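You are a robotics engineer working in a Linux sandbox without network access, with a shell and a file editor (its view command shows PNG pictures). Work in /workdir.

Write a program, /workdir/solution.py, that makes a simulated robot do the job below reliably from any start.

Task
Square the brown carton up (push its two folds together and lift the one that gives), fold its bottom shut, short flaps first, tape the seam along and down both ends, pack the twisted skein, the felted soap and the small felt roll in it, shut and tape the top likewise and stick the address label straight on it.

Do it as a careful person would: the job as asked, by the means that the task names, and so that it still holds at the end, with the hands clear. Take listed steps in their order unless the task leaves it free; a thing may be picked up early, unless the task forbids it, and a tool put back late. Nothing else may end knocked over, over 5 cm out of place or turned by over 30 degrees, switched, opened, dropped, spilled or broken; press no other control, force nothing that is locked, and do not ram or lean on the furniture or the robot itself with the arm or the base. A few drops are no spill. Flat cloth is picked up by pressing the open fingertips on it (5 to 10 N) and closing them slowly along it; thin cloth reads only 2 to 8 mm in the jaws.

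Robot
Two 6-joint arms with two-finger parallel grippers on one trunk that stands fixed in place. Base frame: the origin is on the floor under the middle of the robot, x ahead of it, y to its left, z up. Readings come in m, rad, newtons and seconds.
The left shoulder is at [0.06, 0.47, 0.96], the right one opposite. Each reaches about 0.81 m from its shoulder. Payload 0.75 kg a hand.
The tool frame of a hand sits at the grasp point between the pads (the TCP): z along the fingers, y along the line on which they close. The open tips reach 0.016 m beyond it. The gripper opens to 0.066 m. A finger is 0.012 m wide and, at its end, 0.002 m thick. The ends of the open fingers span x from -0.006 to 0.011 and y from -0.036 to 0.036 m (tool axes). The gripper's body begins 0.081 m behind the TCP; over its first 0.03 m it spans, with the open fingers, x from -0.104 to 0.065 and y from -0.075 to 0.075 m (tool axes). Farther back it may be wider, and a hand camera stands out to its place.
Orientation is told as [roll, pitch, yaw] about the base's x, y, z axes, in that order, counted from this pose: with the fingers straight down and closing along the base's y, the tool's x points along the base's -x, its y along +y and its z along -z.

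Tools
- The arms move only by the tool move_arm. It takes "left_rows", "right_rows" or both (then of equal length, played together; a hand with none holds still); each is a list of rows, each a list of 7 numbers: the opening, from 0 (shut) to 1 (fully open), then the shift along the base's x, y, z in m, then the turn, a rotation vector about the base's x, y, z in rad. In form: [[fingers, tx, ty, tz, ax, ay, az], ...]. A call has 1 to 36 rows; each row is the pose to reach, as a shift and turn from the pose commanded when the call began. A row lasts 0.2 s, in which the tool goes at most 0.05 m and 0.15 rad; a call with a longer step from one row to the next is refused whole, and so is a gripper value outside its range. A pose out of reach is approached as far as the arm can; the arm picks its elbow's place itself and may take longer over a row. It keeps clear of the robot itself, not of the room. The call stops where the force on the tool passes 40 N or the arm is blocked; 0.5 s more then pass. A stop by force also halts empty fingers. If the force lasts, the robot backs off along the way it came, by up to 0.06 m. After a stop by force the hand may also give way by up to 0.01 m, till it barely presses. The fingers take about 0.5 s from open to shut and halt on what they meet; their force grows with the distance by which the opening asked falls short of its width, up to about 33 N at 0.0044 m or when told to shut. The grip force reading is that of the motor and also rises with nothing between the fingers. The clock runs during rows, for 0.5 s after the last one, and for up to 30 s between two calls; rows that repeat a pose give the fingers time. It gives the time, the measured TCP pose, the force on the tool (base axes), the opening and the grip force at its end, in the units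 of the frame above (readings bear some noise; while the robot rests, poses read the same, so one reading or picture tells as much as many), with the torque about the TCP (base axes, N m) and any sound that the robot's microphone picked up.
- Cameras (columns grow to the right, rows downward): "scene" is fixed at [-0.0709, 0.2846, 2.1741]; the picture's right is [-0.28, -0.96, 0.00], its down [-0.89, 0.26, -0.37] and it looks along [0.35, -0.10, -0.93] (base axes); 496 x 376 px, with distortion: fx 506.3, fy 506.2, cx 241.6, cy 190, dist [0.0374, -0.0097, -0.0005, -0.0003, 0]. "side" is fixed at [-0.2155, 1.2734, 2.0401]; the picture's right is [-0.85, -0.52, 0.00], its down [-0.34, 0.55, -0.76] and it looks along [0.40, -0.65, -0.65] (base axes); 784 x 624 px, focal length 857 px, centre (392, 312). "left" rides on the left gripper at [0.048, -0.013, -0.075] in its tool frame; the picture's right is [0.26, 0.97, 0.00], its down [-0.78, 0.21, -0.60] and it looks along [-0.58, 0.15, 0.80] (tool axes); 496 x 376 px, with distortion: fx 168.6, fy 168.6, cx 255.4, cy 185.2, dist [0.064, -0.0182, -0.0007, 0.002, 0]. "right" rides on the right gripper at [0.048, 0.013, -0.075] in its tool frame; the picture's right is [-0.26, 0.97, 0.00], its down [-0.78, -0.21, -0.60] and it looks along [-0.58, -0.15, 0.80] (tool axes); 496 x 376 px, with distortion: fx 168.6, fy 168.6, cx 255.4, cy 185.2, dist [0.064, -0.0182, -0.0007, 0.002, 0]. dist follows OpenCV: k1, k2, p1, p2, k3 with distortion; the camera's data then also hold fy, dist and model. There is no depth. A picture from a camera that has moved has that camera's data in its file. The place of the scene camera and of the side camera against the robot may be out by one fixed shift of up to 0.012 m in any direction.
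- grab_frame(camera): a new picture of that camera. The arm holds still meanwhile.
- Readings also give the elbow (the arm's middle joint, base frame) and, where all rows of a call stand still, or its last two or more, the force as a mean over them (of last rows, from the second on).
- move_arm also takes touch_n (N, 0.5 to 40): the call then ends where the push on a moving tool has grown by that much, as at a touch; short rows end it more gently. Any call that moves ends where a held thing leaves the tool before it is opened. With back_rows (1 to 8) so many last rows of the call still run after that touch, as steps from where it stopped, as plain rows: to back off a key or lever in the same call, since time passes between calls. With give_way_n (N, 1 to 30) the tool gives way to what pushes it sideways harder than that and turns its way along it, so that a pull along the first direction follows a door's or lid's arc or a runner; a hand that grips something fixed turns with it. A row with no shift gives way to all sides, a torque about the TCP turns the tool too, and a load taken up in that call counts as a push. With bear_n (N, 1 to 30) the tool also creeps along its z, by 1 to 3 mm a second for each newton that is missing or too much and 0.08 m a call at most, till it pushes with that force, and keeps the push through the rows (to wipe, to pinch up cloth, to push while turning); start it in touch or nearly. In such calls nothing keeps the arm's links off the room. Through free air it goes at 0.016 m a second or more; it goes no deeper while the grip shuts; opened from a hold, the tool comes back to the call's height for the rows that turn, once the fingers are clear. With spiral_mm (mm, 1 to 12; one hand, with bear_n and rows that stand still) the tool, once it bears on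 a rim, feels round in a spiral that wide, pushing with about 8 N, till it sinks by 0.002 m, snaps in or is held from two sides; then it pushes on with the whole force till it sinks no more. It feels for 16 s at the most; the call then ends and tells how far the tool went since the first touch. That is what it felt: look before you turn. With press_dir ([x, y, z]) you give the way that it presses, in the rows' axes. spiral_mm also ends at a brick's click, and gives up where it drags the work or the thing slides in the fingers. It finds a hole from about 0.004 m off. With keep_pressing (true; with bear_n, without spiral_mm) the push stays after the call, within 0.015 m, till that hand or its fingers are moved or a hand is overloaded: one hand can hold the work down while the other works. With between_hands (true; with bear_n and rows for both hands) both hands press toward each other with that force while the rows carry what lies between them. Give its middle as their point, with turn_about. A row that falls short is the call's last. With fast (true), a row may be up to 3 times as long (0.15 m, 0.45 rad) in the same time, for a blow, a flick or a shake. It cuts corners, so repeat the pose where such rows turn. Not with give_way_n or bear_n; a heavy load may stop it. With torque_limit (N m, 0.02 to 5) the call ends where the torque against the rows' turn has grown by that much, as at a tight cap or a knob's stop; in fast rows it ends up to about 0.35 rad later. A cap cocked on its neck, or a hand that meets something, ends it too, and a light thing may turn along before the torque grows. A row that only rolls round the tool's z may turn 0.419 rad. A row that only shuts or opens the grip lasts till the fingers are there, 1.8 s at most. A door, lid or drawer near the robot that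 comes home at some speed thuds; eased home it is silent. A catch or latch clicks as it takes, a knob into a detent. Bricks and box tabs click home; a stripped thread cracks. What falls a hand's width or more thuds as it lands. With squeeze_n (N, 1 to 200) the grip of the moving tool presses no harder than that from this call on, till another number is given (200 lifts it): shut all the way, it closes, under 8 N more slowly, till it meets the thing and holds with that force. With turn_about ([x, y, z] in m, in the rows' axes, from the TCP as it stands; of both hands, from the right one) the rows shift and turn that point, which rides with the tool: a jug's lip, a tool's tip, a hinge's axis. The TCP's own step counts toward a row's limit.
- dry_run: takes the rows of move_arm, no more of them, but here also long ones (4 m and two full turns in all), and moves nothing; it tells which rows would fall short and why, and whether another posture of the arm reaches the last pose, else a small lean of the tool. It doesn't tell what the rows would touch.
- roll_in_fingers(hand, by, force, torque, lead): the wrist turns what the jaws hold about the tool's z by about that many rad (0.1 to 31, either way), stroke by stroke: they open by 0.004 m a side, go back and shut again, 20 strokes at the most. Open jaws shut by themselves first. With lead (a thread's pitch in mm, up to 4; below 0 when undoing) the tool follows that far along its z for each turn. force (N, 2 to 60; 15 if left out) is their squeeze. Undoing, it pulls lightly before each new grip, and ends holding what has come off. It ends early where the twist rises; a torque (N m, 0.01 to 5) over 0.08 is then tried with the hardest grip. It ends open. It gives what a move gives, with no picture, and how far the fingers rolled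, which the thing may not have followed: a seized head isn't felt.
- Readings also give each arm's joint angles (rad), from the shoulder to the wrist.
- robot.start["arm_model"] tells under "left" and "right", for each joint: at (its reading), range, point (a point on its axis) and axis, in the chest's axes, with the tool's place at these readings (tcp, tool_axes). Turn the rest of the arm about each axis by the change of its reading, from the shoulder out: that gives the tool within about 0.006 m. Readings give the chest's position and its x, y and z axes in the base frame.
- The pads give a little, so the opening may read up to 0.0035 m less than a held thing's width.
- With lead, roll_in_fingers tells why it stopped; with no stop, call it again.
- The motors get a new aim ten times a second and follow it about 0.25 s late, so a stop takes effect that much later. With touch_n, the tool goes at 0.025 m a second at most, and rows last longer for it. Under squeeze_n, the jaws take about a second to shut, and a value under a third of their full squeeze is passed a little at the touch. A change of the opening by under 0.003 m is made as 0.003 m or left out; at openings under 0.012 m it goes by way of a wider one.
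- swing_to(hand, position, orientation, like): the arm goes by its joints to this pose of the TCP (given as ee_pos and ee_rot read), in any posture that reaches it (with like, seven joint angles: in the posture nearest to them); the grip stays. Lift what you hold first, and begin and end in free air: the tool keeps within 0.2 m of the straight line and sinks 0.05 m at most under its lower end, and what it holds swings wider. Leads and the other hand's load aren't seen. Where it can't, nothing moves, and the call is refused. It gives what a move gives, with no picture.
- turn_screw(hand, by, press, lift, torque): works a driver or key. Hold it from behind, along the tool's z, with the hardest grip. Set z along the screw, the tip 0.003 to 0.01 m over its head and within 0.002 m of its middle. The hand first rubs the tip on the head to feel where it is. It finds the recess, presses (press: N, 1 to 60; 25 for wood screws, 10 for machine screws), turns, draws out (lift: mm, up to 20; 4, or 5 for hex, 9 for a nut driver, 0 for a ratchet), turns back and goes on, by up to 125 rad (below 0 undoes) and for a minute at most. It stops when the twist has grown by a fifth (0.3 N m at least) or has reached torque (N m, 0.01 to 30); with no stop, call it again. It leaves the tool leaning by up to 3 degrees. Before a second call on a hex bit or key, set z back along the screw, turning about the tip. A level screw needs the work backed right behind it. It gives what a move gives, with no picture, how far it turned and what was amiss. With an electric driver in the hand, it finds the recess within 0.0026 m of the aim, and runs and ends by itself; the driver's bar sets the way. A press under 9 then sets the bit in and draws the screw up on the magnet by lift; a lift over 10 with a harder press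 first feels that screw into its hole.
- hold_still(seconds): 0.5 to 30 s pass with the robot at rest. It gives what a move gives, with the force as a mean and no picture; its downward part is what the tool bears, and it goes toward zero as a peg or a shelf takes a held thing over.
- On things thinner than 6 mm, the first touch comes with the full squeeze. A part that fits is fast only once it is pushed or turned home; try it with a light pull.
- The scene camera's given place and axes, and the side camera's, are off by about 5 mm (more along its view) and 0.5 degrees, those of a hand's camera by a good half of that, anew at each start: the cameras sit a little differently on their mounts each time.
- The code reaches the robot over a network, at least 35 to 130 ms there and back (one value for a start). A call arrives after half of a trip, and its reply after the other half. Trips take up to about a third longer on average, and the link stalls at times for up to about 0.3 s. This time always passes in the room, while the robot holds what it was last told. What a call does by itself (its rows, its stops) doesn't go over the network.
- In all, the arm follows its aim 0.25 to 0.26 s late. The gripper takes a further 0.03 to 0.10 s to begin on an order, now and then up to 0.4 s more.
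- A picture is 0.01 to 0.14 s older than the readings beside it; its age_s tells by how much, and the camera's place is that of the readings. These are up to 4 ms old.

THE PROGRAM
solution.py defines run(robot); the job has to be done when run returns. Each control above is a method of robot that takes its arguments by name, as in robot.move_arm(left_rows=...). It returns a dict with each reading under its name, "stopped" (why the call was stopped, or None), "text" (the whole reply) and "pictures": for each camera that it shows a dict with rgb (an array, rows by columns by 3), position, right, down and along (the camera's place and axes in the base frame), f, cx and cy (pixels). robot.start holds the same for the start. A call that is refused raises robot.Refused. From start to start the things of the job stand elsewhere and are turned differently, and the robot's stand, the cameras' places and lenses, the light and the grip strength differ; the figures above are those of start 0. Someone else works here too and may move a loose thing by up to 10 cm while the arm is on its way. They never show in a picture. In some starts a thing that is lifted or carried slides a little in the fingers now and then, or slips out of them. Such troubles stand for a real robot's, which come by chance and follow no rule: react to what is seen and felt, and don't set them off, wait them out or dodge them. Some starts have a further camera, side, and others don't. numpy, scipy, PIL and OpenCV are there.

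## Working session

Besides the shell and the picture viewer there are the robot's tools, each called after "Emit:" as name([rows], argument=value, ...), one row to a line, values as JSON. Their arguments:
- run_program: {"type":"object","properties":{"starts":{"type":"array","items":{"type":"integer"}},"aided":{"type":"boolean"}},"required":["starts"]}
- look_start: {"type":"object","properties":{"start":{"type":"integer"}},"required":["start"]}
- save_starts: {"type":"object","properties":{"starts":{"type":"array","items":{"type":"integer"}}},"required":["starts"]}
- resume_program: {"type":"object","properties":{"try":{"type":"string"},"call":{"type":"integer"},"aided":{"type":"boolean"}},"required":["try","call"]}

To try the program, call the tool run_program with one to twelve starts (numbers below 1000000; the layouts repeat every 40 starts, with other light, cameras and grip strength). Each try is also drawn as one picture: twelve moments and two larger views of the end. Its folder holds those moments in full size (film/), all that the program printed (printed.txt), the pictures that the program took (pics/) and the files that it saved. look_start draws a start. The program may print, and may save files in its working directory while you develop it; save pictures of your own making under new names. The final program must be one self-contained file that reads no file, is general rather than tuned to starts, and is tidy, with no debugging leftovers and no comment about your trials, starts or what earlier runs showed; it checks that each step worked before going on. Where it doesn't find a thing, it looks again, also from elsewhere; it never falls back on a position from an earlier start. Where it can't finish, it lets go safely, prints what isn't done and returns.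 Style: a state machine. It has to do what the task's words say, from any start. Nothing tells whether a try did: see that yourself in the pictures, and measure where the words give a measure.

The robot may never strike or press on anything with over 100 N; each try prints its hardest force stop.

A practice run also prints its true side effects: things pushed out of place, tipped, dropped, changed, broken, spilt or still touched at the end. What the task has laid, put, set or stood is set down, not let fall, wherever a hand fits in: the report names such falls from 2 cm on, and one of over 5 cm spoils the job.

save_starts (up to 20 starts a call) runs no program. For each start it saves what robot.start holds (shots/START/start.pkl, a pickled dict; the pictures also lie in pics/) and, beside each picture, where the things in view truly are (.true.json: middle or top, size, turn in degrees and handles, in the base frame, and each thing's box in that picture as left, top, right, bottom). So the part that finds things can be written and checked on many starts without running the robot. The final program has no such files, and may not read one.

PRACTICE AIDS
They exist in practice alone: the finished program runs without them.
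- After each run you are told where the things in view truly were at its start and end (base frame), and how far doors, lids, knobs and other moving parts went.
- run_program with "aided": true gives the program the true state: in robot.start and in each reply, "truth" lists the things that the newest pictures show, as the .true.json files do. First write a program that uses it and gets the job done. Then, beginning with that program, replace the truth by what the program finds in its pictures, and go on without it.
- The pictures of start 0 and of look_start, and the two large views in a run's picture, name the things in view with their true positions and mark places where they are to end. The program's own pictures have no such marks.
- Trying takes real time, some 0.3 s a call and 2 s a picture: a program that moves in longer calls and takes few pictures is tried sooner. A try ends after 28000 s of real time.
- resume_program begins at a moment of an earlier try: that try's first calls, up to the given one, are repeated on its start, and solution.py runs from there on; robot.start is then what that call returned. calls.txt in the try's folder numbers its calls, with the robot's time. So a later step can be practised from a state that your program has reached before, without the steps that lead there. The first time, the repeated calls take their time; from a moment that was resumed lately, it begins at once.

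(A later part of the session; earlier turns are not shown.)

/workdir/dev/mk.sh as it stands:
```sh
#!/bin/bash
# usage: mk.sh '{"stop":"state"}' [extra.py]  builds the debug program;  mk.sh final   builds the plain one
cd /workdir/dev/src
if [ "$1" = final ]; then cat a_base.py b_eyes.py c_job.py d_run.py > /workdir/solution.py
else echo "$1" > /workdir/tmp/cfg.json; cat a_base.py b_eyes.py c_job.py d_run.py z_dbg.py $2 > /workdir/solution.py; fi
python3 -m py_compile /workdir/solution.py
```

```bash
cd /workdir; sed -n 1,480p dev/src/c_job.py
```

```text
# ---------------------------------------------------------------- the job

TRIES = 12
# Angles of flaps from upright, inward. A short flap only passes between long flaps that are ajar.
AJAR, HALF_SHUT, SHUT = -6.0, 25.0, 80.0
GUN_WEIGHT = 3.5 * Z
# The way of the gun's roller, in stretches of points: toward the far end, up from the top, pitch of the gun, push
# toward the far end and push down.
TO_THE_WALL = [[(0.145, 0.04, -98), (0.14, -0.036, -82)]]
UP_THE_WALL = [[(0.119, -0.036, -79, -8)],
               [(0.119, -0.018, -82, -8.5), (0.119, 0.002, -90, -8.5)]]
ONTO_THE_TOP = [[(0.119, 0.009, -102, -7.5), (0.115, 0.017, -112, -4), (0.095, 0.014, -116, 0, 2.5)],
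                [(0.067, 0.012, -116, 0, 7.5)],
                [(0.03, 0.012, -110, 0, 7.5)]]
ALONG_THE_TOP = [[(0.0, 0.012, -110, 0, 7.5), (-0.03, 0.012, -115, 0, 7.5)],
                 [(-0.06, 0.012, -125, 0, 7.5), (-0.08, 0.012, -135, 0, 7.5)],
                 [(-0.105, 0.012, -146, 0, 7.5), (-0.134, 0.006, -148, 0, 2.5), (-0.132, -0.003, -148)]]
DOWN_THE_WALL = [[(-0.122, -0.003, -148), (-0.119, -0.002, -148, 6), (-0.119, -0.022, -148, 6)],
                 [(-0.119, -0.046, -148, 6)]]
# The things to pack and where each is laid: from the carton's middle toward its far end and to the left, and the height
# from which it is lowered by feel. They keep to the near end, so that the far flap has room to be creased.
ITEMS = {"skein": (-0.025, -0.034, 0.043), "soap": (-0.025, 0.029, 0.05), "roll": (-0.033, -0.007, 0.057)}
SIZES = {"skein": (0.15, 0.038, 0.037), "roll": (0.13, 0.037, 0.038), "soap": (0.082, 0.054, 0.032)}
# Where the left hand looks from at first (x, y, z, heading, tilt, roll); the right hand mirrors it.
SURVEY = [(0.30, 0.42, 1.02, 0, 15, 0), (0.33, 0.45, 0.98, -50, 30, 0), (0.34, 0.33, 1.0, -60, 45, 50),
          (0.33, 0.22, 0.98, -30, 20, 90), (0.28, 0.18, 1.0, -20, 35, 0), (0.32, 0.17, 0.96, -50, 40, -60),
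          (0.30, 0.20, 1.0, 20, 35, -40), (0.33, 0.30, 0.97, 40, 25, 0), (0.27, 0.33, 1.03, -15, 45, 0),
          (0.2, 0.27, 1.04, -10, 20, 0)]


def apart(a, b):
    """How far two places (x, y, yaw) differ, with a turn counted 0.1 m from its middle."""
    return norm(np.subtract(a[:2], b[:2])) + 0.1 * abs(math.radians(wrap(a[2] - b[2], 180)))


def footprint(name, place):
    """The blocks that a thing fills."""
    parts = {"gun": [((0.04, 0.0085), (0.104, 0.104, 0.058)), ((-0.09, -0.018), (0.13, 0.024, 0.046)), ((0.12, -0.035), (0.07, 0.06, 0.054))],
             "label": [((0.026, 0), (0.13, 0.12, 0.075))]}.get(name) or [((0, 0), SIZES[name])]
    return [block(level(place) + rot(Z, place[2]) @ vec(*middle, size[2] / 2), place[2], size) for middle, size in parts]


def lying(place, opening):
    """The carton that lies on a long wall at a place, with the short walls raised by an angle."""
    return Carton("lying", *(place + 0.072 * cos(opening) * heading(place[2])), opening - 90)


class Job:
    """A state machine: each state does one step, checks it and names the next state."""

    def __init__(self, robot):
        self.hands = Hands(robot)
        self.L, self.R, self.eyes = self.hands.L, self.hands.R, Eyes(self.hands)
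        self.go, self.solid = self.hands.go, self.hands.solid
        self.places, self.homes, self.flat, self.opening, self.carton, self.front = {}, {}, None, 0, None, 0.2
        self.visits, self.packed, self.taped, self.labelled = collections.Counter(), set(), set(), False
        self.maybe, self.seat, self.label_grip = [], None, None

    def step(self, state):
        """Run one state and name the next."""
        self.visits[state] += 1
        if self.visits[state] > TRIES:
            return "give_up"
        try:
            return getattr(self, state)()
        except (Trouble, self.hands.robot.Refused) as trouble:
            print(f"{state}: {trouble}")
            return "done" if state == "give_up" else "recover"

    def next_step(self):
        """The step that the squared carton, as it was last seen, is ready for."""
        pose, (far, left, near, right) = self.carton.pose, self.carton.flaps
        if pose in ("lying", "on end"):
            return "stand_up" if pose == "lying" else "set_upright"
        if pose in self.taped:
            return "tip_over" if pose == "bottom up" else "press_label" if self.label_on_top() is not None else "take_label"
        if self.to_pack:
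            return "pick" if max(left, right) < -25 else "spread"
        if min(left, right) > HALF_SHUT:
            return "check_tape" if min(left, right) > 72 else "fold_left"
        if not -14 < left < 3:
            return "spread" if left > 0 else "gather"
        return "fold_near" if far > SHUT - 4 * min(self.visits["crease_far"], 4) and near > 30 or right > HALF_SHUT else "fold_short"

    @property
    def to_pack(self):
        return [name for name in ITEMS if name not in self.packed and self.carton.pose == "upright"]

    # ------------------------------------------------------------ mishaps

    def put_back(self, arm):
        """Set the thing in this hand down where it was taken."""
        name, way = arm.holds, [pose[:2] for pose in arm.way_back]
        if name == "gun":
            way = [(p - axes @ (self.seat[0] + self.seat[1] @ HANDLE), axes) for p, axes in way]
        self.hands.enter(arm, [(0.0,)], lambda: way)
        self.go({arm: [way[1], (way[2][0] + 0.002 * Z, None, None, 0.3 * GUN_WEIGHT * (name == "gun"))]}, step=0.009)
        self.hands.jaws([arm], 1, NONE)
        self.note(name, self.homes.pop(name))
        self.go({arm: way[0]})

    def free_hands(self):
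        """Set down what the hands hold, but for the label, and back them off. What has slipped out is sought below."""
        for arm in (self.R, self.L):
            if arm.holds in self.homes and arm.width < 0.012:
                self.places[arm.holds], arm.holds = level(arm.p, self.places[arm.holds][2]), None
            if arm.holds == "carton":
                self.hands.lower(arm, 0.06 * (arm.width > 0.001))
            if arm.holds in (None, "carton"):
                self.let_go(arm)
            if arm.holds == "gun":
                self.go({arm: (arm.aim[0] + 0.03 * unit(level(arm.p + arm.R @ self.roller - self.carton.top, 0)), None, None, GUN_WEIGHT)}, step=0.008)
            back = 0.08 * level(arm.shoulder - arm.p, 0) + np.clip(1.1 - arm.p[2], 0.0, 0.12) * Z
            self.go({arm: (arm.aim[0] + back, None, None, NONE)}, step=0.015)
            self.hands.settle(arm, within=0.006)
            if arm.holds in self.homes:
                self.put_back(arm)

    def recover(self):
        self.free_hands()
        return "survey" if not self.carton else "inspect_lying" if self.carton.pose == "lying" and not self.maybe else "inspect"

    def give_up(self):
        steps = {"square the carton up": self.opening > 72, "shut and tape its bottom": "bottom up" in self.taped,
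                 **{f"pack the {name}": name in self.packed for name in ITEMS},
                 "shut and tape its top": "upright" in self.taped, "stick the label on straight": self.labelled}
        print("Not done:", ", ".join(step for step, done in steps.items() if not done))
        self.free_hands()
        return "done"

    # ------------------------------------------------------------ looking

    def lookout(self, arm, target, bearing=105, rise=42, away=0.27):
        """A pose from which the hand's camera has a target clear of the fingers."""
        toward = bearing * arm.side
        return target + away * (cos(rise) * heading(toward) + sin(rise) * Z), lean(toward + 180, 78 - rise), 1, NONE

    def note(self, name, place):
        self.places[name], self.solid[name] = place, footprint(name, place)

    def locate(self, name, arm):
        """Find a thing anew: from where the hand is, else from other sides. Tells whether it lay as it was thought to."""
        old, views = self.places[name], [self.eyes.look(arm), self.eyes.look()]
        for bearing in (None, 130, 175, 90):
            if bearing:
                self.hands.travel({arm: self.lookout(arm, level(old), -bearing, 55, 0.3)})
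                views = views[-2:] + [self.eyes.look(arm), self.eyes.look()]
            place, score = spot(name, views, old, 0.25 if bearing else 0.13)
            if score > 0.45:
                self.note(name, place)
                return not bearing and apart(old, place) < 0.015
        raise Trouble(f"the {name} is not to be seen")

    def reach_for(self, arm, name, options, way_for):
        """Travel to the start of the best way to a thing and make sure that it still lies there; gives that way."""
        for _ in range(4):
            chosen = self.hands.enter(arm, options, way_for, [name])
            if self.locate(name, arm):
                break
        return way_for(*chosen)

    def taken(self, arm, name, way):
        """Note that a hand has taken a thing by this way; one that had slipped out keeps its first place to return to."""
        arm.holds, self.solid[name] = name, []
        if name not in self.homes:
            self.homes[name], arm.way_back = self.places[name], way

    def watch(self, *arms, flaps=()):
        """Find the carton anew, and the angles of these flaps; these arms are free to go and look."""
        for bearing, span, least in ((105, 0.13, 0.72), (135, 0.13, 0.68), (80, 0.24, 0.64)):
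            if arms:
                self.hands.travel({arm: self.lookout(arm, self.carton.middle + 0.03 * Z, bearing, 51, 0.29) for arm in arms})
            numbers, share, carton = find_carton([self.carton] + self.maybe, self.eyes.look_all(), flaps, span)
            if share > least:
                carton.numbers = numbers
                self.carton, self.solid["carton"], self.maybe = carton, carton.blocks(), []
                return
        raise Trouble("the carton does not show as it should")

    def confirm(self):
        """Make sure that nobody has moved the carton while a hand was on its way."""
        numbers, share, carton = find_carton([self.carton], self.eyes.look_all(), (), 0.13)
        if share > 0.68 and apart(numbers, carton.numbers) > 0.015:
            carton.numbers = numbers
            raise Trouble("the carton has been moved")

    def inspect(self):
        """Look at the squared carton with the free hands, and name the step that it is ready for."""
        loose = self.carton.pose in {"bottom up", "upright"} - self.taped
        self.watch(*(arm for arm in (self.L, self.R) if not arm.holds), flaps=FLAPS * loose)
        return self.next_step()

    def watch_lying(self, wide=0.132):
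        """Find the lying carton anew, flat or opened by some angle; tells whether it shows."""
        views = self.eyes.look_all()

        def find(place, angle, span):
            if angle < 5:
                return *find_flat(views, place, span, min(40, 8 + 230 * span)), 0
            numbers, share = lying(place, angle).fit(views, span)
            return numbers[:3] + 0.072 * sin(numbers[3]) * heading(numbers[2]), share, 90 + numbers[3]

        others = sorted((a for a in (0, 12, 26, 42, 58, 74, 88) if abs(a - self.opening) > 5), key=lambda a: abs(a - self.opening))
        for angle, span in [(self.opening, 0.024), (self.opening, wide)] + [(a, wide) for a in others]:
            place, share, angle = find(self.flat, angle, span)
            if share > 0.6:
                place, share, angle = find(place, angle, 0.006)
            if share > 0.72:
                self.flat, self.opening, self.carton = place, angle, lying(place, angle)
                self.solid["carton"] = self.carton.blocks() if angle else []
                return True
        return False

    def lies_still(self):
        place, opening = self.flat, self.opening
        return self.watch_lying() and apart(place, self.flat) < 0.008 and abs(opening - self.opening) < 6

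    def inspect_lying(self):
        """Look at the lying carton with both hands, and name the step that it is ready for."""
        middle = level(self.flat, TABLE + 0.07 * sin(self.opening)) + 0.07 * cos(self.opening) * heading(self.flat[2])
        for bearing, away, wide in ((125, 0.27, 0.132), (100, 0.33, 0.25)):
            self.hands.travel({arm: self.lookout(arm, middle, bearing, away=away) for arm in (self.L, self.R)})
            if self.watch_lying(wide):
                return "make_room" if self.opening < 14 else "flatten" if self.opening < 72 else "stand_up"
        raise Trouble("the lying carton is not to be seen")

    def survey(self):
        """Look round with both hands, calibrate on what is seen and find the things."""
        self.solid["back"], views = [between((0.5, -1, 0), (1, 1, 1.04))], []
        for x, y, z, toward, tilt, roll in SURVEY:
            self.hands.travel({arm: (vec(x, y * arm.side, z), lean(toward * arm.side, tilt, roll * arm.side), 1)
                               for arm in (self.L, self.R)})
            views += [self.eyes.look(self.L), self.eyes.look(self.R)]
        views.append(self.eyes.look())
        self.flat, share = self.eyes.calibrate(views)
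        if share < 0.55:
            return "survey"
        self.front = table_front(views)
        self.solid["back"] = [between((self.front + 0.35, -0.02, 0), (1, 0.7, 1.04)), between((self.front + 0.49, -1, 0), (1, 1, 1.1))]
        for name in PARTS:
            side = 1 if name in ITEMS else -1
            place, score = spot(name, [v for v in views if not v.arm or v.arm.side == side], (self.front + 0.2, 0.36 * side), 0.3)
            if score < 0.4:
                return "survey"
            self.note(name, place)
        self.carton = lying(self.flat, 0)
        return "make_room"

    # ------------------------------------------------------------ squaring the carton

    def berth(self, yaw, wish, nearest=0.36, high=0.18):
        """A place for the standing carton at the table's front, as near to the y wished for as other things allow."""
        x = max(nearest, self.front + 0.03 + 0.05 * abs(cos(yaw)) + 0.025 * abs(sin(yaw)))
        rim = np.array([rot(Z, yaw) @ vec(a, b, 0.03) for a in np.linspace(-0.105, 0.105, 5) for b in (-0.07, 0, 0.07)])
        things = [b for name in ITEMS for b in self.solid.get(name, [])]
        hand = self.R.balls(*self.to_handle(25, 0)[-1], 1)

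        def cost(y):
            balls = np.column_stack([rim + vec(x, y, TABLE), np.full(len(rim), 0.045)])
            walls = block((x, y, TABLE), yaw, (LONG + 0.03, SHORT + 0.03, 2 * high))
            return abs(y - wish) + 8 * overlap(balls, self.solid["gun"]) + 5 * overlap(balls, things) + 8 * overlap(hand, [walls])

        return vec(x, min(np.arange(-0.08, 0.12, 0.005), key=cost), yaw)

    def taping_berth(self):
        """With the seam across the right arm, the gun reaches both of its ends."""
        return self.berth(ramp(self.front, 0.29, 0.37, -26, -33), ramp(self.front, 0.29, 0.37, 0.015, -0.01),
                          0.385 if self.carton.pose == "upright" else 0.36)

    def crowding(self, place, fingers=True):
        """How much the flat carton, and the fingers at its folds, would run into other things at this place."""
        spots = [(x, y, 0.012) for x in (-0.097, -0.04, 0.18, 0.237) for y in np.linspace(-0.113, 0.113, 7)]
        spots += [(-0.128, y, 0.022) for y in (-0.02, 0.02)] * fingers + [(0.272, y, 0.024) for y in (-0.01, 0.01)] * fingers
        balls = np.array([(*(level(place, TABLE + 0.019) + rot(Z, place[2]) @ vec(x, y, 0)), radius) for x, y, radius in spots])
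        return overlap(balls, self.solid["gun"]) + 0.5 * overlap(balls, [b for name in ITEMS for b in self.solid[name]])

    def make_room(self):
        """Slide the flat carton to where both hands get at its folds."""
        def cost(place):
            fold = level(place) + 0.26 * heading(place[2])
            return (10 * self.crowding(place) + 3 * max(0.0, abs(place[0] - x - 0.01) - 0.02) + max(0.0, abs(place[1] - 0.12) - 0.04)
                    + 4 * max(0.0, norm(fold - level(self.R.shoulder)) - 0.58) + 0.004 * max(0.0, abs(place[2] + 86) - 8)
                    + 0.3 * apart(place, self.flat) + 5 * self.crowding((place + self.flat) / 2, False))

        x, start = max(0.37, self.front + 0.07), self.flat
        goal = min((vec(x + dx, start[1] + dy, yaw) for dx in (-0.015, 0, 0.02, 0.04)
                    for dy in np.arange(-0.1, 0.061, 0.01) for yaw in range(-102, -69, 6)), key=cost)
        if cost(start) < cost(goal) + 0.07 * self.visits["make_room"]:
            return "square"

        def drag(along, toward, tilt):
            R, places = lean(toward, tilt), [start + (goal - start) * k for k in (0, 0.5, 1)]
            way = [tip_at(level(p, TABLE + 0.007) + along * heading(p[2]), rot(Z, p[2] - start[2]) @ R, 1,
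                          4 * units(level(p - start, 0)) - 6 * Z) for p in places]
            return [(way[0][0] + 0.06 * Z, R, 1, NONE)] + way + [(way[-1][0] + 0.1 * Z, way[-1][1], 1, NONE)]

        options = {arm: [(5 * abs(along - 0.07) + 0.02 * tilt, along, azimuth(level(start) + along * heading(start[2]) - arm.shoulder), tilt)
                         for along in (-0.03, 0.02, 0.07, 0.12, 0.17) for tilt in (0, 6, 12)] for arm in (self.L, self.R)}
        arm = min(options, key=lambda arm: self.hands.choose(arm, options[arm], drag)[2])
        way = drag(*self.hands.enter(arm, options[arm], drag))
        if self.lies_still():
            self.go({arm: way[1:-1]}, step=0.01)
            self.go({arm: (arm.p + 0.08 * Z, None, None, NONE)})
            self.flat = goal
        return "inspect_lying"

    def square(self):
        """Push the two folds together, lift the right one, and bend the walls well over so that they spring back square."""
        L, R, yaw = self.L, self.R, self.flat[2]
        e, shift = heading(yaw), np.clip(self.flat[1] - 0.05, 0.05, 0.12)
        left, right = level(self.flat) - 0.128 * e, level(self.flat) + 0.268 * e

        def both(up, inward=0.0, force=0.0):
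            return {L: tip_at(left + inward * e + up * Z, lean(yaw, 4), 0.6, force * e),
                    R: tip_at(right - inward * e + up * Z, lean(yaw + 180, 14), 0, -force * e)}

        def lifted(angles, effort=1.0):
            ways = {L: [], R: []}
            for angle in angles:
                slide, force = ramp(angle, 30, 90, 0, 1), effort * np.interp(angle, [0, 10, 30, 60, 90], [17, 15, 10, 7, 6])
                arc = SHORT * ((cos(angle) - 1) * e + sin(angle) * Z)
                ways[L].append(tip_at(left + slide * (shift * e + 0.008 * Z), lean(yaw, ramp(angle, 14, 85, 4, 52)), None, force * e))
                ways[R].append(tip_at(right + slide * (shift * e - 0.025 * Z) + arc, lean(yaw + 180, ramp(angle, 40, 90, 14, 0)), None, -force * e))
            return ways

        def over(angle, force):
            return tip_at(top + 0.125 * (cos(angle) * e + (sin(angle) - 1) * Z),
                          lean(yaw + 160, ramp(angle, 100, 140, 0, 25), -20), None, force * (-4 * e - 10 * Z))

        self.hands.travel({arm: (p, axes, 1) for arm, (p, axes, *_) in both(0.09).items()})
        if not self.lies_still():
            return "inspect_lying"
        self.go(both(0.015), step=0.02, free=True)
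        self.hands.settle(L, R, within=0.003)
        self.go(both(-0.006), step=0.005)
        left[2], right[2] = L.tip[2] + 0.0028, R.tip[2] + 0.003
        self.go(both(0.0), step=0.005)
        self.hands.creep(both(0.0, 0.018), 4)
        self.go(both(0.0, 0.02, 2), step=0.005)
        left, right = L.tip, R.tip
        self.go(lifted([0]), step=0.005)
        span = norm(L.tip - R.tip)
        self.go(lifted([2, 4, 6, 8, 10, 14, 18, 22, 26, 30]), step=0.006)
        if not 0.004 < span - norm(L.tip - R.tip) < 0.03:
            self.go(lifted([20, 10, 4], 0.4), step=0.01)
            self.go({arm: [(arm.p + k * 0.02 * e + 0.005 * Z, None, None, NONE), (arm.p + k * 0.04 * e + 0.09 * Z,)]
                     for arm, k in ((L, -1), (R, 1))})
            return "inspect_lying"
        self.go(lifted(range(40, 91, 10)), step=0.01)
        self.flat, self.opening, top = self.flat + shift * e, 84, R.tip - 0.004 * Z
        self.go({R: tip_at(top, R.aim[1], None, -5 * e - 10 * Z)}, step=0.005)
        self.go({L: [tip_at(L.tip + 0.05 * Z - 0.03 * e, L.aim[1], None, NONE), tip_at(left + 0.19 * Z - 0.1 * e, lean(yaw, 13))]})
        self.go({R: [over(angle, ramp(angle, 90, 120, 1, 0.3)) for angle in range(95, 151, 5)]}, step=0.01)
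        self.go({R: [over(angle, 0) for angle in range(150, 99, -10)] + [(top + 0.06 * Z,), (top + 0.1 * Z + 0.02 * e,)]}, step=0.02)
        self.solid["carton"] = lying(self.flat, self.opening).blocks()
        return "inspect_lying"

    def flatten(self):
        """Press a carton that is only ajar flat again, to begin anew."""
        e, axes = heading(self.flat[2]), lean(self.flat[2] + 180, 10)
        way = [tip_at(level(self.flat, TABLE + 0.004) + (0.05 + SHORT * cos(angle)) * e + SHORT * sin(angle) * Z, axes, 1, -5 * Z)
               for angle in np.linspace(self.opening, 0, 8)]
        self.hands.travel({self.R: (way[0][0] + 0.04 * Z, axes, 1)})
        self.go({self.R: way + [(way[-1][0] + 0.1 * Z, axes, 1, NONE)]}, step=0.015)
        self.opening = 8
        return "inspect_lying"

    # ------------------------------------------------------------ holding the carton by a flap

    def pinch(self, arm, flap, options, onward=lambda p, R, *more: []):
        """Take hold of a flap. Options: dislike, along, tilt, roll and what more the way onward needs. Gives that way."""
        def way(along, tilt, roll, *more):
            p, R = self.carton.pinched(flap, self.carton.flaps[flap], along, tilt, roll)
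            off = self.carton.pinched(flap, self.carton.flaps[flap], along, tilt, roll, 0.11)[0]
            poses = [(off - 0.02 * R[:, 2], R, 1, NONE), (p, R)] + onward(p, R, *more)
            return poses + [self.withdrawn(*poses[-1])]

        chosen = self.hands.enter(arm, options, way)
        poses = way(*chosen)
        self.confirm()
        self.go({arm: poses[1]}, step=0.015)
        self.hands.jaws([arm], 0)
        if not 0.001 < arm.width < 0.009:
            raise Trouble("no flap is between the fingers")
        arm.holds = "carton"
        return poses[2:-1], *chosen[3:]

    @staticmethod
    def withdrawn(p, R):
        return p - 0.035 * R[:, 2] + 0.025 * Z, R

    def let_go(self, *arms):
        self.hands.jaws(arms, 1, NONE)
        self.go({arm: self.withdrawn(*arm.aim) for arm in arms})

    def swing(self, p, R, after, heights, sense=1):
        """The way of a hand that holds the carton while this turns into another pose; heights are those of its middle."""
        start, axis = self.carton, sense * rotvec(after.attitude @ self.carton.attitude.T)
        way = []
        for k, height in zip(np.linspace(0, 1, len(heights)), heights):
            Q = rot(Z, start.yaw + k * (after.yaw - start.yaw)) @ turn(k * axis) @ rot(Z, -start.yaw)
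            way.append((level(start.middle + k * (after.middle - start.middle), TABLE + height) + Q @ (p - start.middle), Q @ R))
        return way

    def expect(self, after):
        """The carton is about to be moved; till it is seen again, it may also be as it was."""
        self.carton, self.solid["carton"], self.maybe = after, after.blocks(), [self.carton]

    def set_down(self, arm, way, after):
        self.expect(after)
        self.go({arm: way[:-1]}, step=0.025)
        self.go({arm: (*way[-1], None, -2 * Z)}, step=0.01)

    def carry(self, arm, place):
        """Slide the carton, which this hand holds, to a place."""
        after = Carton(self.carton.pose, *place)
        after.numbers[3:] = self.carton.numbers[3:]
        lift = self.carton.lift
        self.set_down(arm, self.swing(*arm.aim, after, (lift + 0.004, lift + 0.01, lift + 0.01, lift + 0.01, lift + 0.008, lift)), after)

    def stand_up(self):
        """Take a short bottom flap and stand the carton on its other end."""
        goals = {yaw: Carton("bottom up", *self.berth(yaw, 0.03), self.carton.numbers[3]) for yaw in (-85, -70, -55)}

        def onward(p, R, yaw):
            return self.swing(p, R, goals[yaw], (0.074, 0.13, 0.17, 0.18, 0.185, 0.175, 0.16, 0.1215))

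        options = [(0.01 * abs(tilt - 45) + 0.01 * abs(yaw + 85) + 5 * abs(along + 0.015), along, tilt, roll, yaw)
                   for along in (-0.015, -0.04) for tilt in (30, 45, 55) for roll in (0, 180) for yaw in goals]
        way, yaw = self.pinch(self.L, NEAR, options, onward)
        self.set_down(self.L, way, goals[yaw])
        self.let_go(self.L)
        return self.inspect()

    # ------------------------------------------------------------ shutting an end

    def hold(self, arm, along, place):
        """Take the right long flap toward one end, raise it upright, slide the carton to a place, and press it down."""
        carton, after = self.carton, Carton(self.carton.pose, *place)

        def onward(p, axes, *grasp):
            raised = [carton.pinched(RIGHT, angle, *grasp) for angle in np.linspace(carton.flaps[RIGHT], AJAR, 4)]
            return raised + self.swing(*raised[-1], after, [after.lift] * 3)

        grasps = [(along, -np.sign(along) * tilt, roll) for tilt in (0, 10, 20, 30, 42) for roll in (0, 180)]
        way, *_ = self.pinch(arm, RIGHT, [(0.02 * abs(abs(grasp[1]) - 20), *grasp, *grasp) for grasp in grasps], onward)
        self.go({arm: [(*pose, None, -2 * Z) for pose in way[:4]]}, step=0.012)
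        carton.flaps[RIGHT] = AJAR
        if apart(after.numbers, carton.numbers) > 0.025:
            self.carry(arm, place)
        self.go({arm: (None, None, None, -4 * Z)})
        self.watch(self.hands.other(arm))

    def push_short(self, flap, angles, aside, tilt, grip, force):
        """The way of two fingertips on a short flap, so far to the left of its middle."""
        inward, left = self.carton.crease(flap)[2], heading(self.carton.yaw + 90)
        axes = lean(azimuth(inward), tilt)
        arc = [tip_at(self.carton.on_flap(flap, angle, 0.05, 0.003) + aside * left, axes, grip, force * (cos(angle) * inward - sin(angle) * Z))
               for angle in angles]
        return [(arc[0][0] - 0.06 * inward + 0.02 * Z, axes, grip, NONE), (arc[0][0] - 0.025 * inward, axes)] + arc

    def true_up(self):
        """Take a short flap in each hand, and bring the walls square while the carton slides to lie between the arms."""
        start, after = self.carton.numbers[:4], Carton(self.carton.pose, *self.berth(-80, 0.02))
        stages, ways = [Carton(after.pose, *numbers) for numbers in np.linspace(start, after.numbers[:4], 5)], {}
        for arm, flap, side in ((self.L, NEAR, -1), (self.R, FAR, 1)):
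            grasps = [(0.025 * side, tilt * side, 90 - 90 * side) for tilt in (-10, 0, 10, 20, 30, 42)]
            ways[arm], *_ = self.pinch(arm, flap, [(0.02 * abs(grasp[1] - 10 * side), *grasp, *grasp) for grasp in grasps],
                                       lambda p, R, *grasp: [stage.pinched(flap, 0, *grasp) for stage in stages] + [after.pinched(flap, 8, *grasp)])
        after.flaps[:] = self.carton.flaps
        self.expect(after)
        self.go({arm: [(*pose, None, -1.5 * Z) for pose in way] for arm, way in ways.items()}, step=0.012)
        self.hands.jaws(ways, 0.45, NONE)

    def fold_short(self):
        """Push both short flaps in at once, so that the pushes cancel."""
        def push(flap):
            inward, way = carton.crease(flap)[2], []
```

```bash
cd /workdir; sed -n 481,940p dev/src/c_job.py
```

```text
            for angle in range(0, 101, 10):
                axes = rot(np.cross(inward, Z), ramp(angle, 0, 60, 5, 25)) @ lean(carton.yaw + 90, 10)
                point = carton.on_flap(flap, angle, 0.052, 0.002) + 0.025 * heading(carton.yaw + 90)
                way.append(tip_at(point + 0.015 * axes[:, 1] * np.sign(axes[:, 1] @ inward), axes, 0.45,
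                                  ramp(angle, 0, 30, 0, 4) * (cos(angle) * inward - sin(angle) * Z)))
            return way

        fresh = max(self.carton.flaps[[FAR, NEAR]]) < 14
        if fresh:
            self.true_up()
        carton = self.carton
        ways = {self.L: push(NEAR), self.R: push(FAR)}
        if not fresh:
            self.hands.travel({arm: (way[0][0] + 0.05 * Z, *way[0][1:]) for arm, way in ways.items()})
            self.confirm()
        self.go(ways, step=0.01)
        carton.flaps[[FAR, NEAR]] = 60, 100
        self.leave_flap(self.R, FAR)
        self.watch(flaps=[FAR])
        if carton.flaps[FAR] > 40:
            return "crease_far"
        self.leave_flap(self.L, NEAR)
        self.inspect()
        return "spread"

    def leave_flap(self, arm, flap):
        inward = self.carton.crease(flap)[2]
        self.go({arm: [(arm.aim[0] + up * Z - out * inward, None, None, NONE) for up, out in ((0.055, 0.03), (0.1, 0.1))]}, step=0.02)

    def crease_far(self):
        """Pinch the far flap right down against its wall, so that it stays shut by itself."""
        R, carton = self.R, self.carton
        middle, _, inward, _ = carton.crease(FAR)

        def press(tilt):
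            return [tip_at(middle + (inside - 0.036) * inward + 0.028 * heading(carton.yaw + 90) + z * Z, lean(carton.yaw + 90, tilt), 1)
                    for inside, z in ((0.03, 0.11), (0.035, 0.05), (0.046, 0.015), (0.046, -0.006), (0.042, -0.028))]

        way = press(*self.hands.enter(R, [(0.02 * tilt, tilt) for tilt in (6, 12, 18, 26)], press, ["carton"]))
        self.go({R: way[1]}, free=True)
        self.go({R: way[2:]}, step=0.01)
        self.go({R: [(R.aim[0] - 0.002 * inward, None, grip) for grip in (0.8, 0.6, 0.4, 0.2)]})
        self.hands.jaws([R], 0)
        self.hands.jaws([R], 1)
        self.go({R: way[0]}, step=0.02)
        self.leave_flap(self.L, NEAR)
        carton.flaps[[FAR, NEAR]] = 100, 60
        return self.inspect()

    def fold_near(self):
        """Slide the carton to where it is taped; there one finger keeps the near flap down and the other backs the left wall."""
        L, R = self.L, self.R
        if self.carton.flaps[RIGHT] <= HALF_SHUT:
            self.hold(R, -0.035, self.taping_berth())
        carton, seam, left = self.carton, heading(self.carton.yaw), heading(self.carton.yaw + 90)
        way = self.push_short(NEAR, np.linspace(25, 102, 7), 0.077, 35, 1, 2.5)
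        self.hands.travel({L: (way[0][0] - 0.02 * seam, *way[0][1:])})
        self.go({L: (way[1][0] - 0.02 * seam,)}, free=True)
        self.go({L: way[2:] + [(way[-1][0] - 0.033 * (1 - grip) * left, None, grip) for grip in (0.85, 0.7, 0.55, 0.44)]}, step=0.01)
        carton.flaps[NEAR] = 100
        self.let_go(R)
        self.watch(R, flaps=[NEAR])
        if carton.flaps[NEAR] < 60 or norm(L.tip - carton.on_flap(NEAR, 100, 0.05) - 0.0585 * left) > 0.02:
            raise Trouble("the near flap has not gone down")
        return "fold_right"

    def fold_right(self):
        """Fold the right long flap over the short ones, pushing against the left hand."""
        L, R, carton = self.L, self.R, self.carton
        inward, angles = carton.crease(RIGHT)[2], np.linspace(min(0.0, carton.flaps[RIGHT]), 90, 10)

        def push(skew, tilt, roll):
            axes = lean(azimuth(inward) + skew, tilt, roll)
            shift = -0.038 * heading(carton.yaw) - 0.034 * axes[:, 1] * np.sign(axes[2, 1])
            arc = [tip_at(carton.on_flap(RIGHT, angle, ramp(angle, 45, 90, 0.056, 0.045), 0.004) + shift, axes, 1,
                          5 * cos(angle) * inward - np.interp(angle, [0, 45, 90], [2, 5, 12]) * Z) for angle in angles]
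            return [(arc[0][0] - 0.05 * inward + 0.02 * Z, axes, 1), (arc[0][0] - 0.03 * inward, axes)] + arc

        options = [(0.02 * abs(skew) + 0.02 * abs(tilt - 45), skew, tilt, roll) for skew in (0, 12, 24) for tilt in (35, 45, 55) for roll in (90, -90)]
        way = push(*self.hands.enter(R, options, push))
        self.go({R: way[1]}, free=True)
        self.go({R: way[2:], L: [(None, None, None, -4.5 * cos(angle) * inward - 2.5 * Z) for angle in angles]}, step=0.012)
        carton.flaps[RIGHT] = 90
        self.watch(flaps=[RIGHT])
        if carton.flaps[RIGHT] < 50 or R.p[2] > R.aim[0][2] + 0.012:
            raise Trouble("the right flap has not gone down")
        return "fold_left"

    def fold_left(self):
        """Fold the left long flap, and hold both long flaps down with the left hand."""
        L, R, carton = self.L, self.R, self.carton
        inward, axes = carton.crease(LEFT)[2], lean(carton.yaw, 35)

        def straddle(angle):
            grip = ramp(angle, 60, 90, 1, 0.8)
            point = carton.on_flap(LEFT, angle, ramp(angle, 0, 90, 0.055, 0.048), 0.0025) - 0.07 * heading(carton.yaw)
            return tip_at(point + 0.033 * grip * inward, axes, grip,
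                          ramp(angle, 0, 20, 0, 6) * cos(angle) * inward - np.interp(angle, [0, 60, 90], [0, 6, 16]) * Z)

        way = [straddle(angle) for angle in (0, 10, 20, 30, 45, 55, 65, 75, 85, 90) if angle > min(carton.flaps[LEFT], 90) - 15]
        if carton.flaps[LEFT] > HALF_SHUT:
            self.hands.travel({L: (way[0][0] + 0.04 * Z, axes, 1)})
        else:
            self.go({L: [(L.aim[0] + 0.025 * Z - 0.004 * inward, None, None, NONE), (L.aim[0] + 0.05 * Z - 0.006 * inward, axes, 1)]}, step=0.015)
        self.go({L: way}, step=0.01)
        self.go({R: [(R.p + 0.03 * Z, None, None, NONE), (R.p + 0.08 * Z + 0.06 * inward,)]})
        carton.flaps[:] = 90
        self.watch(R, flaps=[LEFT, RIGHT])
        if np.mean(carton.flaps[[LEFT, RIGHT]]) < SHUT - 5:
            raise Trouble("the long flaps have not gone down")
        return "take_gun"

    # ------------------------------------------------------------ taping

    def to_handle(self, tilt, skew):
        """The way down to the tape gun's handle."""
        place = self.places["gun"]
        p, axes = level(place, TABLE + 0.029) + rot(Z, place[2]) @ HANDLE, lean(place[2] + skew, tilt, 180)
        return [(p + 0.13 * Z, axes), (p + 0.04 * Z, axes), (p, axes)]

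    def seat_cost(self, seat):
        return self.R.rate(self.taping(seat))[0]

    def take_gun(self):
        R = self.R
        options = [(self.seat_cost(gun_seat(tilt)) + 0.04 * abs(skew), tilt, skew) for tilt in range(20, 41, 5) for skew in (-6, -3, 0, 3, 6)]
        way = self.reach_for(R, "gun", options, self.to_handle)
        self.go({R: (*way[1], 1)}, free=True)
        self.go({R: way[2]}, step=0.012)
        self.hands.jaws([R], 0)
        if not 0.018 < R.width < 0.026:
            self.let_go(R)
            return "take_gun"
        self.taken(R, "gun", way)
        self.seat = gun_seat(math.degrees(math.acos(-R.R[2, 2])))
        self.go({R: (*way[0], None, GUN_WEIGHT)}, step=0.015)
        return "right_gun"

    def right_gun(self):
        """A gun that has sagged in the fingers shortens the reach: it is set right against the carton's side."""
        R, right = self.R, heading(self.carton.yaw - 90)
        best = min(map(gun_seat, range(20, 46, 5)), key=self.seat_cost)

        def way(x, pitch):
            poses = [(self.gun_pose(seat, x, z, pitch), off) for seat, z, off in
                     ((self.seat, 0.04, 0.14), (self.seat, -0.025, 0.125), (self.seat, -0.025, 0.103), (best, -0.025, 0.1), (best, -0.02, 0.125), (best, 0.05, 0.125))]
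            return [(p + off * right, *more) for (p, *more), off in poses]

        options = [(3 * abs(x - 0.04), x, pitch) for x in (0.0, 0.04, 0.08) for pitch in (-70, -90, -110, -130)]
        self.seat_gun()
        chosen = self.hands.enter(R, options, way)
        for _ in range(3):
            self.seat_gun()
            if self.seat_cost(self.seat) < self.seat_cost(best) + 0.7 or self.seat[1][2, 0] < best[1][2, 0] + 0.07:
                break
            self.go({R: way(*chosen)}, step=0.012, swing=0.06)
        return "tape"

    def seat_gun(self):
        """Look how the gun sits in the right hand."""
        if self.R.width < 0.012:
            raise Trouble("the tape gun is not in the hand")
        seat, share = find_held_gun(self.eyes.look(self.R), self.R.p, self.R.R)
        origin, axes = self.seat = seat if share > 0.58 else self.seat
        self.R.load = np.array([(*(origin + axes @ part), radius) for part, radius in
                                ((HUB, 0.058), (ROLLER - 0.02 * X, 0.035), (HANDLE - 0.09 * X, 0.018))])

    @property
    def roller(self):
        return self.seat[0] + self.seat[1] @ ROLLER

    def gun_pose(self, seat, x, z, pitch, forward=0.0, down=0.0):
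        seam = heading(self.carton.yaw)
        nose, side = sin(pitch) * Z - cos(pitch) * seam, np.cross(seam, Z)
        axes = np.column_stack([nose, np.cross(side, nose), side]) @ seat[1].T
        return self.carton.top + x * seam + z * Z - axes @ (seat[0] + seat[1] @ ROLLER), axes, None, GUN_WEIGHT + forward * seam - down * Z

    def taping(self, seat):
        return [self.gun_pose(seat, *point) for point in sum(TO_THE_WALL + UP_THE_WALL + ONTO_THE_TOP + ALONG_THE_TOP + DOWN_THE_WALL, [])]

    def roll_tape(self, stretches):
        """Gives the number of rips heard: the tape rips every few centimetres while it unrolls."""
        self.hands.heard = ""
        for stretch in stretches:
            self.seat_gun()
            self.go({self.R: [self.gun_pose(self.seat, *point) for point in stretch]}, step=0.007)
            self.R.steer(heading(self.carton.yaw + 90), self.roller)
        return self.hands.heard.count("rip")

    def start_tape(self):
        """Press the roller on the far wall, harder and harder till the tape takes, and roll it up. Tells whether it took."""
        self.roll_tape(TO_THE_WALL)
        for effort in (1.0, 1.12, 1.25, 1.4):
            foot, climb = ([(*point[:3], effort * point[3]) for point in stretch] for stretch in UP_THE_WALL)
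            if self.roll_tape([foot]):
                break
        return self.roll_tape([climb] + ONTO_THE_TOP) >= 2

    def steady(self):
        """Press the shut carton down with the left hand, beside the seam."""
        inward = self.carton.crease(LEFT)[2]

        def press(roll):
            point, axes = self.carton.top - 0.047 * inward + 0.015 * heading(self.carton.yaw), lean(azimuth(inward), 45, roll)
            return [tip_at(point + 0.05 * Z - 0.02 * inward, axes, 0, NONE), tip_at(point + 0.012 * Z, axes), tip_at(point, axes, 0, -12 * Z)]

        way = press(*self.hands.enter(self.L, [(0.0, roll) for roll in (90, -90)], press))
        self.go({self.L: way[1]}, free=True)
        self.go({self.L: way[2]}, step=0.006)

    def tape(self):
        """Roll tape up the far wall, along the seam and down the near wall, and tear it off over the blade.

        The left hand holds the flaps down till the tape does, and then steps aside.
        """
        L, R, left = self.L, self.R, heading(self.carton.yaw + 90)
        self.hands.enter(R, [(0.0,)], lambda: self.taping(self.seat), ["carton", "hand"])
        laid = self.start_tape()
        if laid and L.grip:
            self.go({L: [(L.p + 0.04 * Z, None, None, NONE), (L.p + 0.05 * Z + 0.1 * left,)]}, step=0.02)
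            self.steady()
        laid = laid and self.roll_tape(ALONG_THE_TOP) >= 4 and self.roll_tape(DOWN_THE_WALL) >= 1
        x, _, z = (R.p + R.R @ self.roller - self.carton.top) @ rot(Z, self.carton.yaw)
        pitch = ramp(x, -0.12, 0.12, -130, -95)
        self.go({R: [self.gun_pose(self.seat, 1.3 * x, z + up, pitch) for up in (0.015, 0.15)]}, step=0.012)
        if not laid or "snap" not in self.hands.heard:
            return "right_gun"
        self.go({L: [(L.p + 0.03 * Z, None, None, NONE), (L.p + 0.06 * Z + 0.08 * left, None, 1)]}, step=0.02)
        return "put_gun"

    def put_gun(self):
        self.seat_gun()
        self.put_back(self.R)
        return "check_tape"

    def check_tape(self):
        """Look at the seam and at both end walls; where tape is missing, another strip is laid."""
        carton = self.carton
        self.watch(self.L, self.R, flaps=[LEFT, RIGHT])
        self.hands.travel({arm: self.lookout(arm, carton.top - 0.04 * Z, bearing, 33, 0.26) for arm, bearing in ((self.L, 125), (self.R, 62))})
        shown = carton.tape_shown(self.eyes.look_all())
        if (shown[np.isfinite(shown)] < 0.22).any():
            return "fold_left"
        self.taped.add(carton.pose)
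        self.visits.clear()
        carton.flaps[:] = 90
        return self.next_step()

    # ------------------------------------------------------------ turning the carton over

    def tip_over(self):
        """Take the carton between both hands and turn it onto its far end."""
        carton, after = self.carton, Carton("on end", *self.berth(0, 0.05))

        def turned(arm, spin, slant):
            inward = heading(carton.yaw - 90 * arm.side)
            axes = rot(heading(carton.yaw + 90), -spin) @ lean(azimuth(inward), 90 - slant)
            p = tip_at(carton.middle - 0.05 * heading(carton.yaw) - 0.0735 * inward + 0.009 * Z, axes)[0]
            poses = self.swing(p, axes, after, (0.138, 0.162, 0.176, 0.179, 0.171, 0.153, 0.125), -1)
            pushes = [10 * heading(yaw - 90 * arm.side) for yaw in np.linspace(carton.yaw, after.yaw, len(poses))]
            end, last, out = poses[-1][0] - 0.019 * Z, poses[-1][1], -unit(pushes[-1])
            return ([(p - 0.05 * inward + 0.05 * Z, axes, 0.7, NONE), (p - 0.025 * inward, axes), (p - 0.003 * inward, axes), (p, axes, 0.7, pushes[0])]
                    + [(*pose, None, push) for pose, push in zip(poses, pushes)]
                    + [(end, last), (end, last, None, NONE), (end + 0.03 * out, last), (end + 0.05 * out + 0.07 * Z, last)])

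        ways, options = {}, [(0.03 * abs(slant - 7), spin, slant) for spin in (30, 45, 65, 85) for slant in (3, 7, 12)]
        for arm in (self.L, self.R):
            ways[arm] = turned(arm, *self.hands.enter(arm, options, lambda *chosen: turned(arm, *chosen), ["carton", "hand"]))
        self.confirm()
        self.go({arm: way[1] for arm, way in ways.items()}, free=True)
        self.expect(after)
        for part, step in ((slice(2, 4), 0.01), (slice(4, -4), 0.02), (slice(-4, -1), 0.008), (slice(-1, None), 0.03)):
            self.go({arm: way[part] for arm, way in ways.items()}, step=step)
        return self.inspect()

    def set_upright(self):
        """Take the left flap and stand the carton on its taped bottom."""
        goals = {yaw: Carton("upright", *self.berth(yaw, ramp(self.front, 0.28, 0.38, 0.04, 0.09))) for yaw in (-20, -10, 0, 10)}

        def onward(p, R, yaw):
            return self.swing(p, R, goals[yaw], (0.109, 0.135, 0.145, 0.142, 0.13, 0.112, 0.088, 0.052))

        options = [(0.01 * abs(tilt - 40) + 0.01 * abs(yaw + 20), 0.015, -tilt, roll, yaw)
                   for tilt in (20, 30, 40) for roll in (0, 180) for yaw in goals]
        way, yaw = self.pinch(self.L, LEFT, options, onward)
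        self.set_down(self.L, way, goals[yaw])
        self.let_go(self.L)
        return self.inspect()

    # ------------------------------------------------------------ packing

    def both_sides(self, way_for):
        """Lead each hand along its way for the long flap on its side, both at once, so that their pushes cancel."""
        ways, options = {}, [(0.01 * abs(tilt - 15), tilt, roll) for tilt in (5, 15, 25, 35, 45) for roll in (0, 180)]
        for arm, flap in ((self.L, LEFT), (self.R, RIGHT)):
            ways[arm] = way_for(flap, *self.hands.enter(arm, options, lambda *chosen: way_for(flap, *chosen), ["carton", "hand"]))
        self.confirm()
        self.go({arm: way[1] for arm, way in ways.items()}, free=True)
        self.go({arm: way[2:-1] for arm, way in ways.items()}, step=0.01)
        self.go({arm: way[-1] for arm, way in ways.items()})

    def spread(self):
        """Bend both long flaps outward, so that a hand fits between them, or else a short flap."""
        carton, limit = self.carton, -80 if self.to_pack else -20

        def bend(flap, tilt, roll):
            inward = carton.crease(flap)[2]
            axes = rot(np.cross(inward, Z), 20) @ lean(carton.yaw, tilt, roll)
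            finger = 0.033 * axes[:, 1] * np.sign(axes[:, 1] @ inward)
            arc = [tip_at(carton.on_flap(flap, angle, 0.046, -0.002) - finger, axes, 1, 6 * (sin(angle) * Z - cos(angle) * inward))
                   for angle in np.linspace(carton.flaps[flap], limit, 7)]
            return ([(arc[0][0] + 0.02 * inward + z * Z, axes, 1, NONE) for z in (0.07, 0)] + arc
                    + [(arc[-1][0] + 0.09 * Z, axes, 1, NONE)])

        self.both_sides(bend)
        carton.flaps[[LEFT, RIGHT]] = limit / 2
        return self.inspect()

    def look_inside(self):
        """Note which things lie in the carton."""
        carton = self.carton
        self.hands.travel({self.L: tip_at(carton.middle + 0.15 * Z - 0.01 * heading(carton.yaw), lean(carton.yaw - 10, 14, 180), 1)})
        view = self.eyes.look(self.L)
        floor = level(carton.middle, TABLE + 0.035) + np.array([rot(Z, carton.yaw) @ vec(x, y, 0) for x in np.linspace(-0.1, 0.1, 41)
                                                                for y in np.linspace(-0.065, 0.065, 27)])
        self.packed |= {name for name in ITEMS if (view.shows(PARTS[name][0][0], floor) > 0).sum() > 15}

    def pick(self):
        """Take up the next thing that is not in the carton."""
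        self.look_inside()
        if not self.to_pack:
            return self.inspect()
        L, name = self.L, self.to_pack[0]
        width = SIZES[name][1]

        def take(turned, tilt):
            place, grip = self.places[name], min(1.0, (width + 0.022) / JAWS)
            return [tip_at(level(place, TABLE + z), lean(place[2] + turned, tilt), grip, NONE) for z in (0.11, 0.05, 0.007)]

        way = self.reach_for(L, name, [(0.03 * abs(tilt - 4), turned, tilt) for turned in (0, 180) for tilt in (-8, 4, 14)], take)
        self.go({L: way[1]}, free=True)
        self.hands.settle(L, within=0.002)
        self.go({L: way[2]}, step=0.01)
        self.hands.jaws([L], 0)
        if not width - 0.014 < L.width < width + 0.005:
            self.hands.jaws([L], 1)
            self.go({L: way[0]})
            return "pick"
        self.taken(L, name, way)
        L.load = np.array([(k * (SIZES[name][0] / 2 - 0.015), 0, 0.004, 0.028) for k in (-1, 0, 1)])
        self.go({L: (way[0][0] + 0.07 * Z,)}, step=0.015)
        return "stow"

    def stow(self):
        """Lay the thing into the carton: two go side by side, the third in the groove between them."""
        L, carton, name = self.L, self.carton, self.L.holds
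        along, aside, high = ITEMS[name]
        bed, seam = level(carton.middle) + rot(Z, carton.yaw) @ vec(along, aside, 0), heading(carton.yaw)
        shaft = [tip_at(bed + k * (0.007 + along) * -seam + z * Z, rot(seam, 410 * aside * slant) @ lean(carton.yaw, tilt))
                 for k, z, slant, tilt in ((1, 0.215, 0, 22), (1, 0.14, 0, 14), (1, 0.09, 1, 10), (0, high + 0.01, 1, 2), (0, high, 1, 2))]
        self.hands.travel({L: shaft[0]})
        self.confirm()
        self.go({L: shaft[1:3]}, step=0.02, free=True)
        self.go({L: shaft[3:]}, step=0.012)
        self.hands.lower(L, high - 0.015)
        self.hands.jaws([L], min(1.0, (SIZES[name][1] + 0.009) / JAWS))
        self.go({L: [(L.aim[0] + 0.035 * Z,)] + shaft[2::-1]}, step=0.015)
        return "pick"

    def gather(self):
        """Bend both long flaps in, so that they spring back upright."""
        carton = self.carton

        def bend(flap, tilt, roll):
            inward = carton.crease(flap)[2]
            axes = rot(np.cross(inward, Z), 24) @ lean(carton.yaw, tilt, roll)
            arc = [tip_at(carton.on_flap(flap, angle, 0.048, 0.004) + min(0.0, 0.03 * sin(angle)) * inward, axes, 0, 4 * inward)
                   for angle in np.linspace(carton.flaps[flap], -8 - 0.55 * carton.flaps[flap], 7)]
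            return ([(arc[0][0] - 0.015 * inward + z * Z, axes, 0, NONE) for z in (0.07, 0)] + arc
                    + [(arc[-1][0] - 0.05 * inward, axes, 0, NONE), (arc[-1][0] - 0.06 * inward + 0.07 * Z, axes)])

        self.both_sides(bend)
        carton.flaps[[LEFT, RIGHT]] = AJAR
        return self.inspect()

    # ------------------------------------------------------------ labelling

    def laying(self, toward, axes):
        """The way that sets the hanging end of the label on the carton and lowers the rest after it."""
        end = self.carton.top + 0.052 * heading(toward) - 0.024 * heading(self.carton.yaw + 90)
        return [tip_at(end - 0.092 * cos(angle) * heading(toward) + (0.095 * sin(angle) + up) * Z, rot(Z, toward) @ axes)
                for angle, up in ((45, 0.035), (45, 0), (30, 0), (15, 0), (4, 0))]

    def label_on_top(self):
        """The place of the label on the carton, if it lies there."""
        views = [self.eyes.look(arm) for arm in (self.L, self.R) if not arm.holds] + [self.eyes.look()]
        place, score = spot("label", views, self.carton.top, 0.06, self.carton.top[2] - PARTS["label"][0][1])
        return place if score > 0.5 and not self.R.holds else None

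    def take_label(self):
        """Pinch the label's free edge and peel it off the dispenser."""
        R = self.R
        if R.holds:
            return "stick_label"

        def peel(skew, roll, turned):
            place, axes = self.places["label"], lean(0, 55, roll) @ rot(Y, skew)
            edge, back = level(place, TABLE + 0.081) - 0.044 * heading(place[2]), -rot(Z, place[2]) @ unit(level(axes[:, 2], 0) + 0.3 * X)
            way = [tip_at(edge + far * back + up * Z, rot(Z, place[2]) @ axes) for far, up in ((0.06, 0.05), (0.04, 0), (0, 0), (0.01, 0.09))]
            return way + self.laying(self.carton.yaw + turned, axes)

        options = [(0.0003 * skew ** 2, skew, roll, turned) for skew in range(-60, 61, 15) for roll in (90, -90) for turned in (0, 180)]
        way = self.reach_for(R, "label", options, peel)
        self.go({R: (*way[1][:2], 0.7)}, free=True)
        self.hands.settle(R)
        self.go({R: way[2]}, step=0.008)
        self.hands.settle(R, within=0.002)
        self.hands.jaws([R], 0)
        R.holds, R.load, self.label_grip = "label", np.array([(0, 0, 0.075, 0.05)]), rot(Z, -self.places["label"][2]) @ R.R
        self.go({R: way[3]}, step=0.008)
        return "stick_label"

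    def dab(self, point, tilt, roll):
        """The way of the left fingertips down onto a point of the carton's top and up again."""
        return [tip_at(point + z * Z, lean(self.carton.yaw - 90, tilt, roll), 0.6, push * Z) for z, push in ((0.025, 0), (0, -6), (0.025, 0))]

    def reach_top(self, point):
        options = [(0.02 * tilt, tilt, roll) for tilt in (15, 25, 35, 45) for roll in (0, 180)]
        return self.hands.enter(self.L, options, lambda *pose: self.dab(point, *pose))

    def stick_label(self):
        """Lay the label along the seam, and hold it down while the right fingers slide off it."""
        L, R, carton = self.L, self.R, self.carton
        toward, = self.hands.enter(R, [(0.0, carton.yaw + turned) for turned in (0, 180)], lambda toward: self.laying(toward, self.label_grip))
        ahead, left = heading(toward), heading(carton.yaw + 90)
        self.hands.settle(R)
        self.confirm()
        self.go({R: self.laying(toward, self.label_grip)[1:]}, step=0.006)
        point = carton.top + 0.022 * ahead - 0.014 * left
        way = self.dab(point, *self.reach_top(point))
        self.go({L: way[1]}, step=0.005)
        self.hands.jaws([R], 0.15)
        self.go({R: (R.aim[0] - 0.04 * ahead,)}, step=0.004)
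        self.go({R: (R.aim[0] - 0.02 * ahead - 0.08 * left + 0.05 * Z,), L: way[2]})
        return self.inspect()

    def press_label(self):
        """Press the label on all over, and see that it lies straight."""
        L, place = self.L, self.label_on_top()
        if place is not None:
            points = [level(place, self.carton.top[2]) + rot(Z, place[2]) @ vec(x, y, 0)
                      for x, y in ((-0.025, 0.02), (-0.025, -0.02), (0.025, -0.02), (0.025, 0.02))]
            pose = self.reach_top(points[0])
            self.go({L: [step for point in points for step in self.dab(point, *pose)]}, step=0.008)
        self.watch(L, self.R)
        place = self.label_on_top()
        if place is None:
            return "take_label"
        self.labelled = abs(wrap(place[2] - self.carton.yaw, 180)) < 8
        return "done" if self.labelled else "give_up"
```

```bash
cd /workdir; dev/mk.sh final; wc solution.py
```

```text
  1995  13521 105709 solution.py
```

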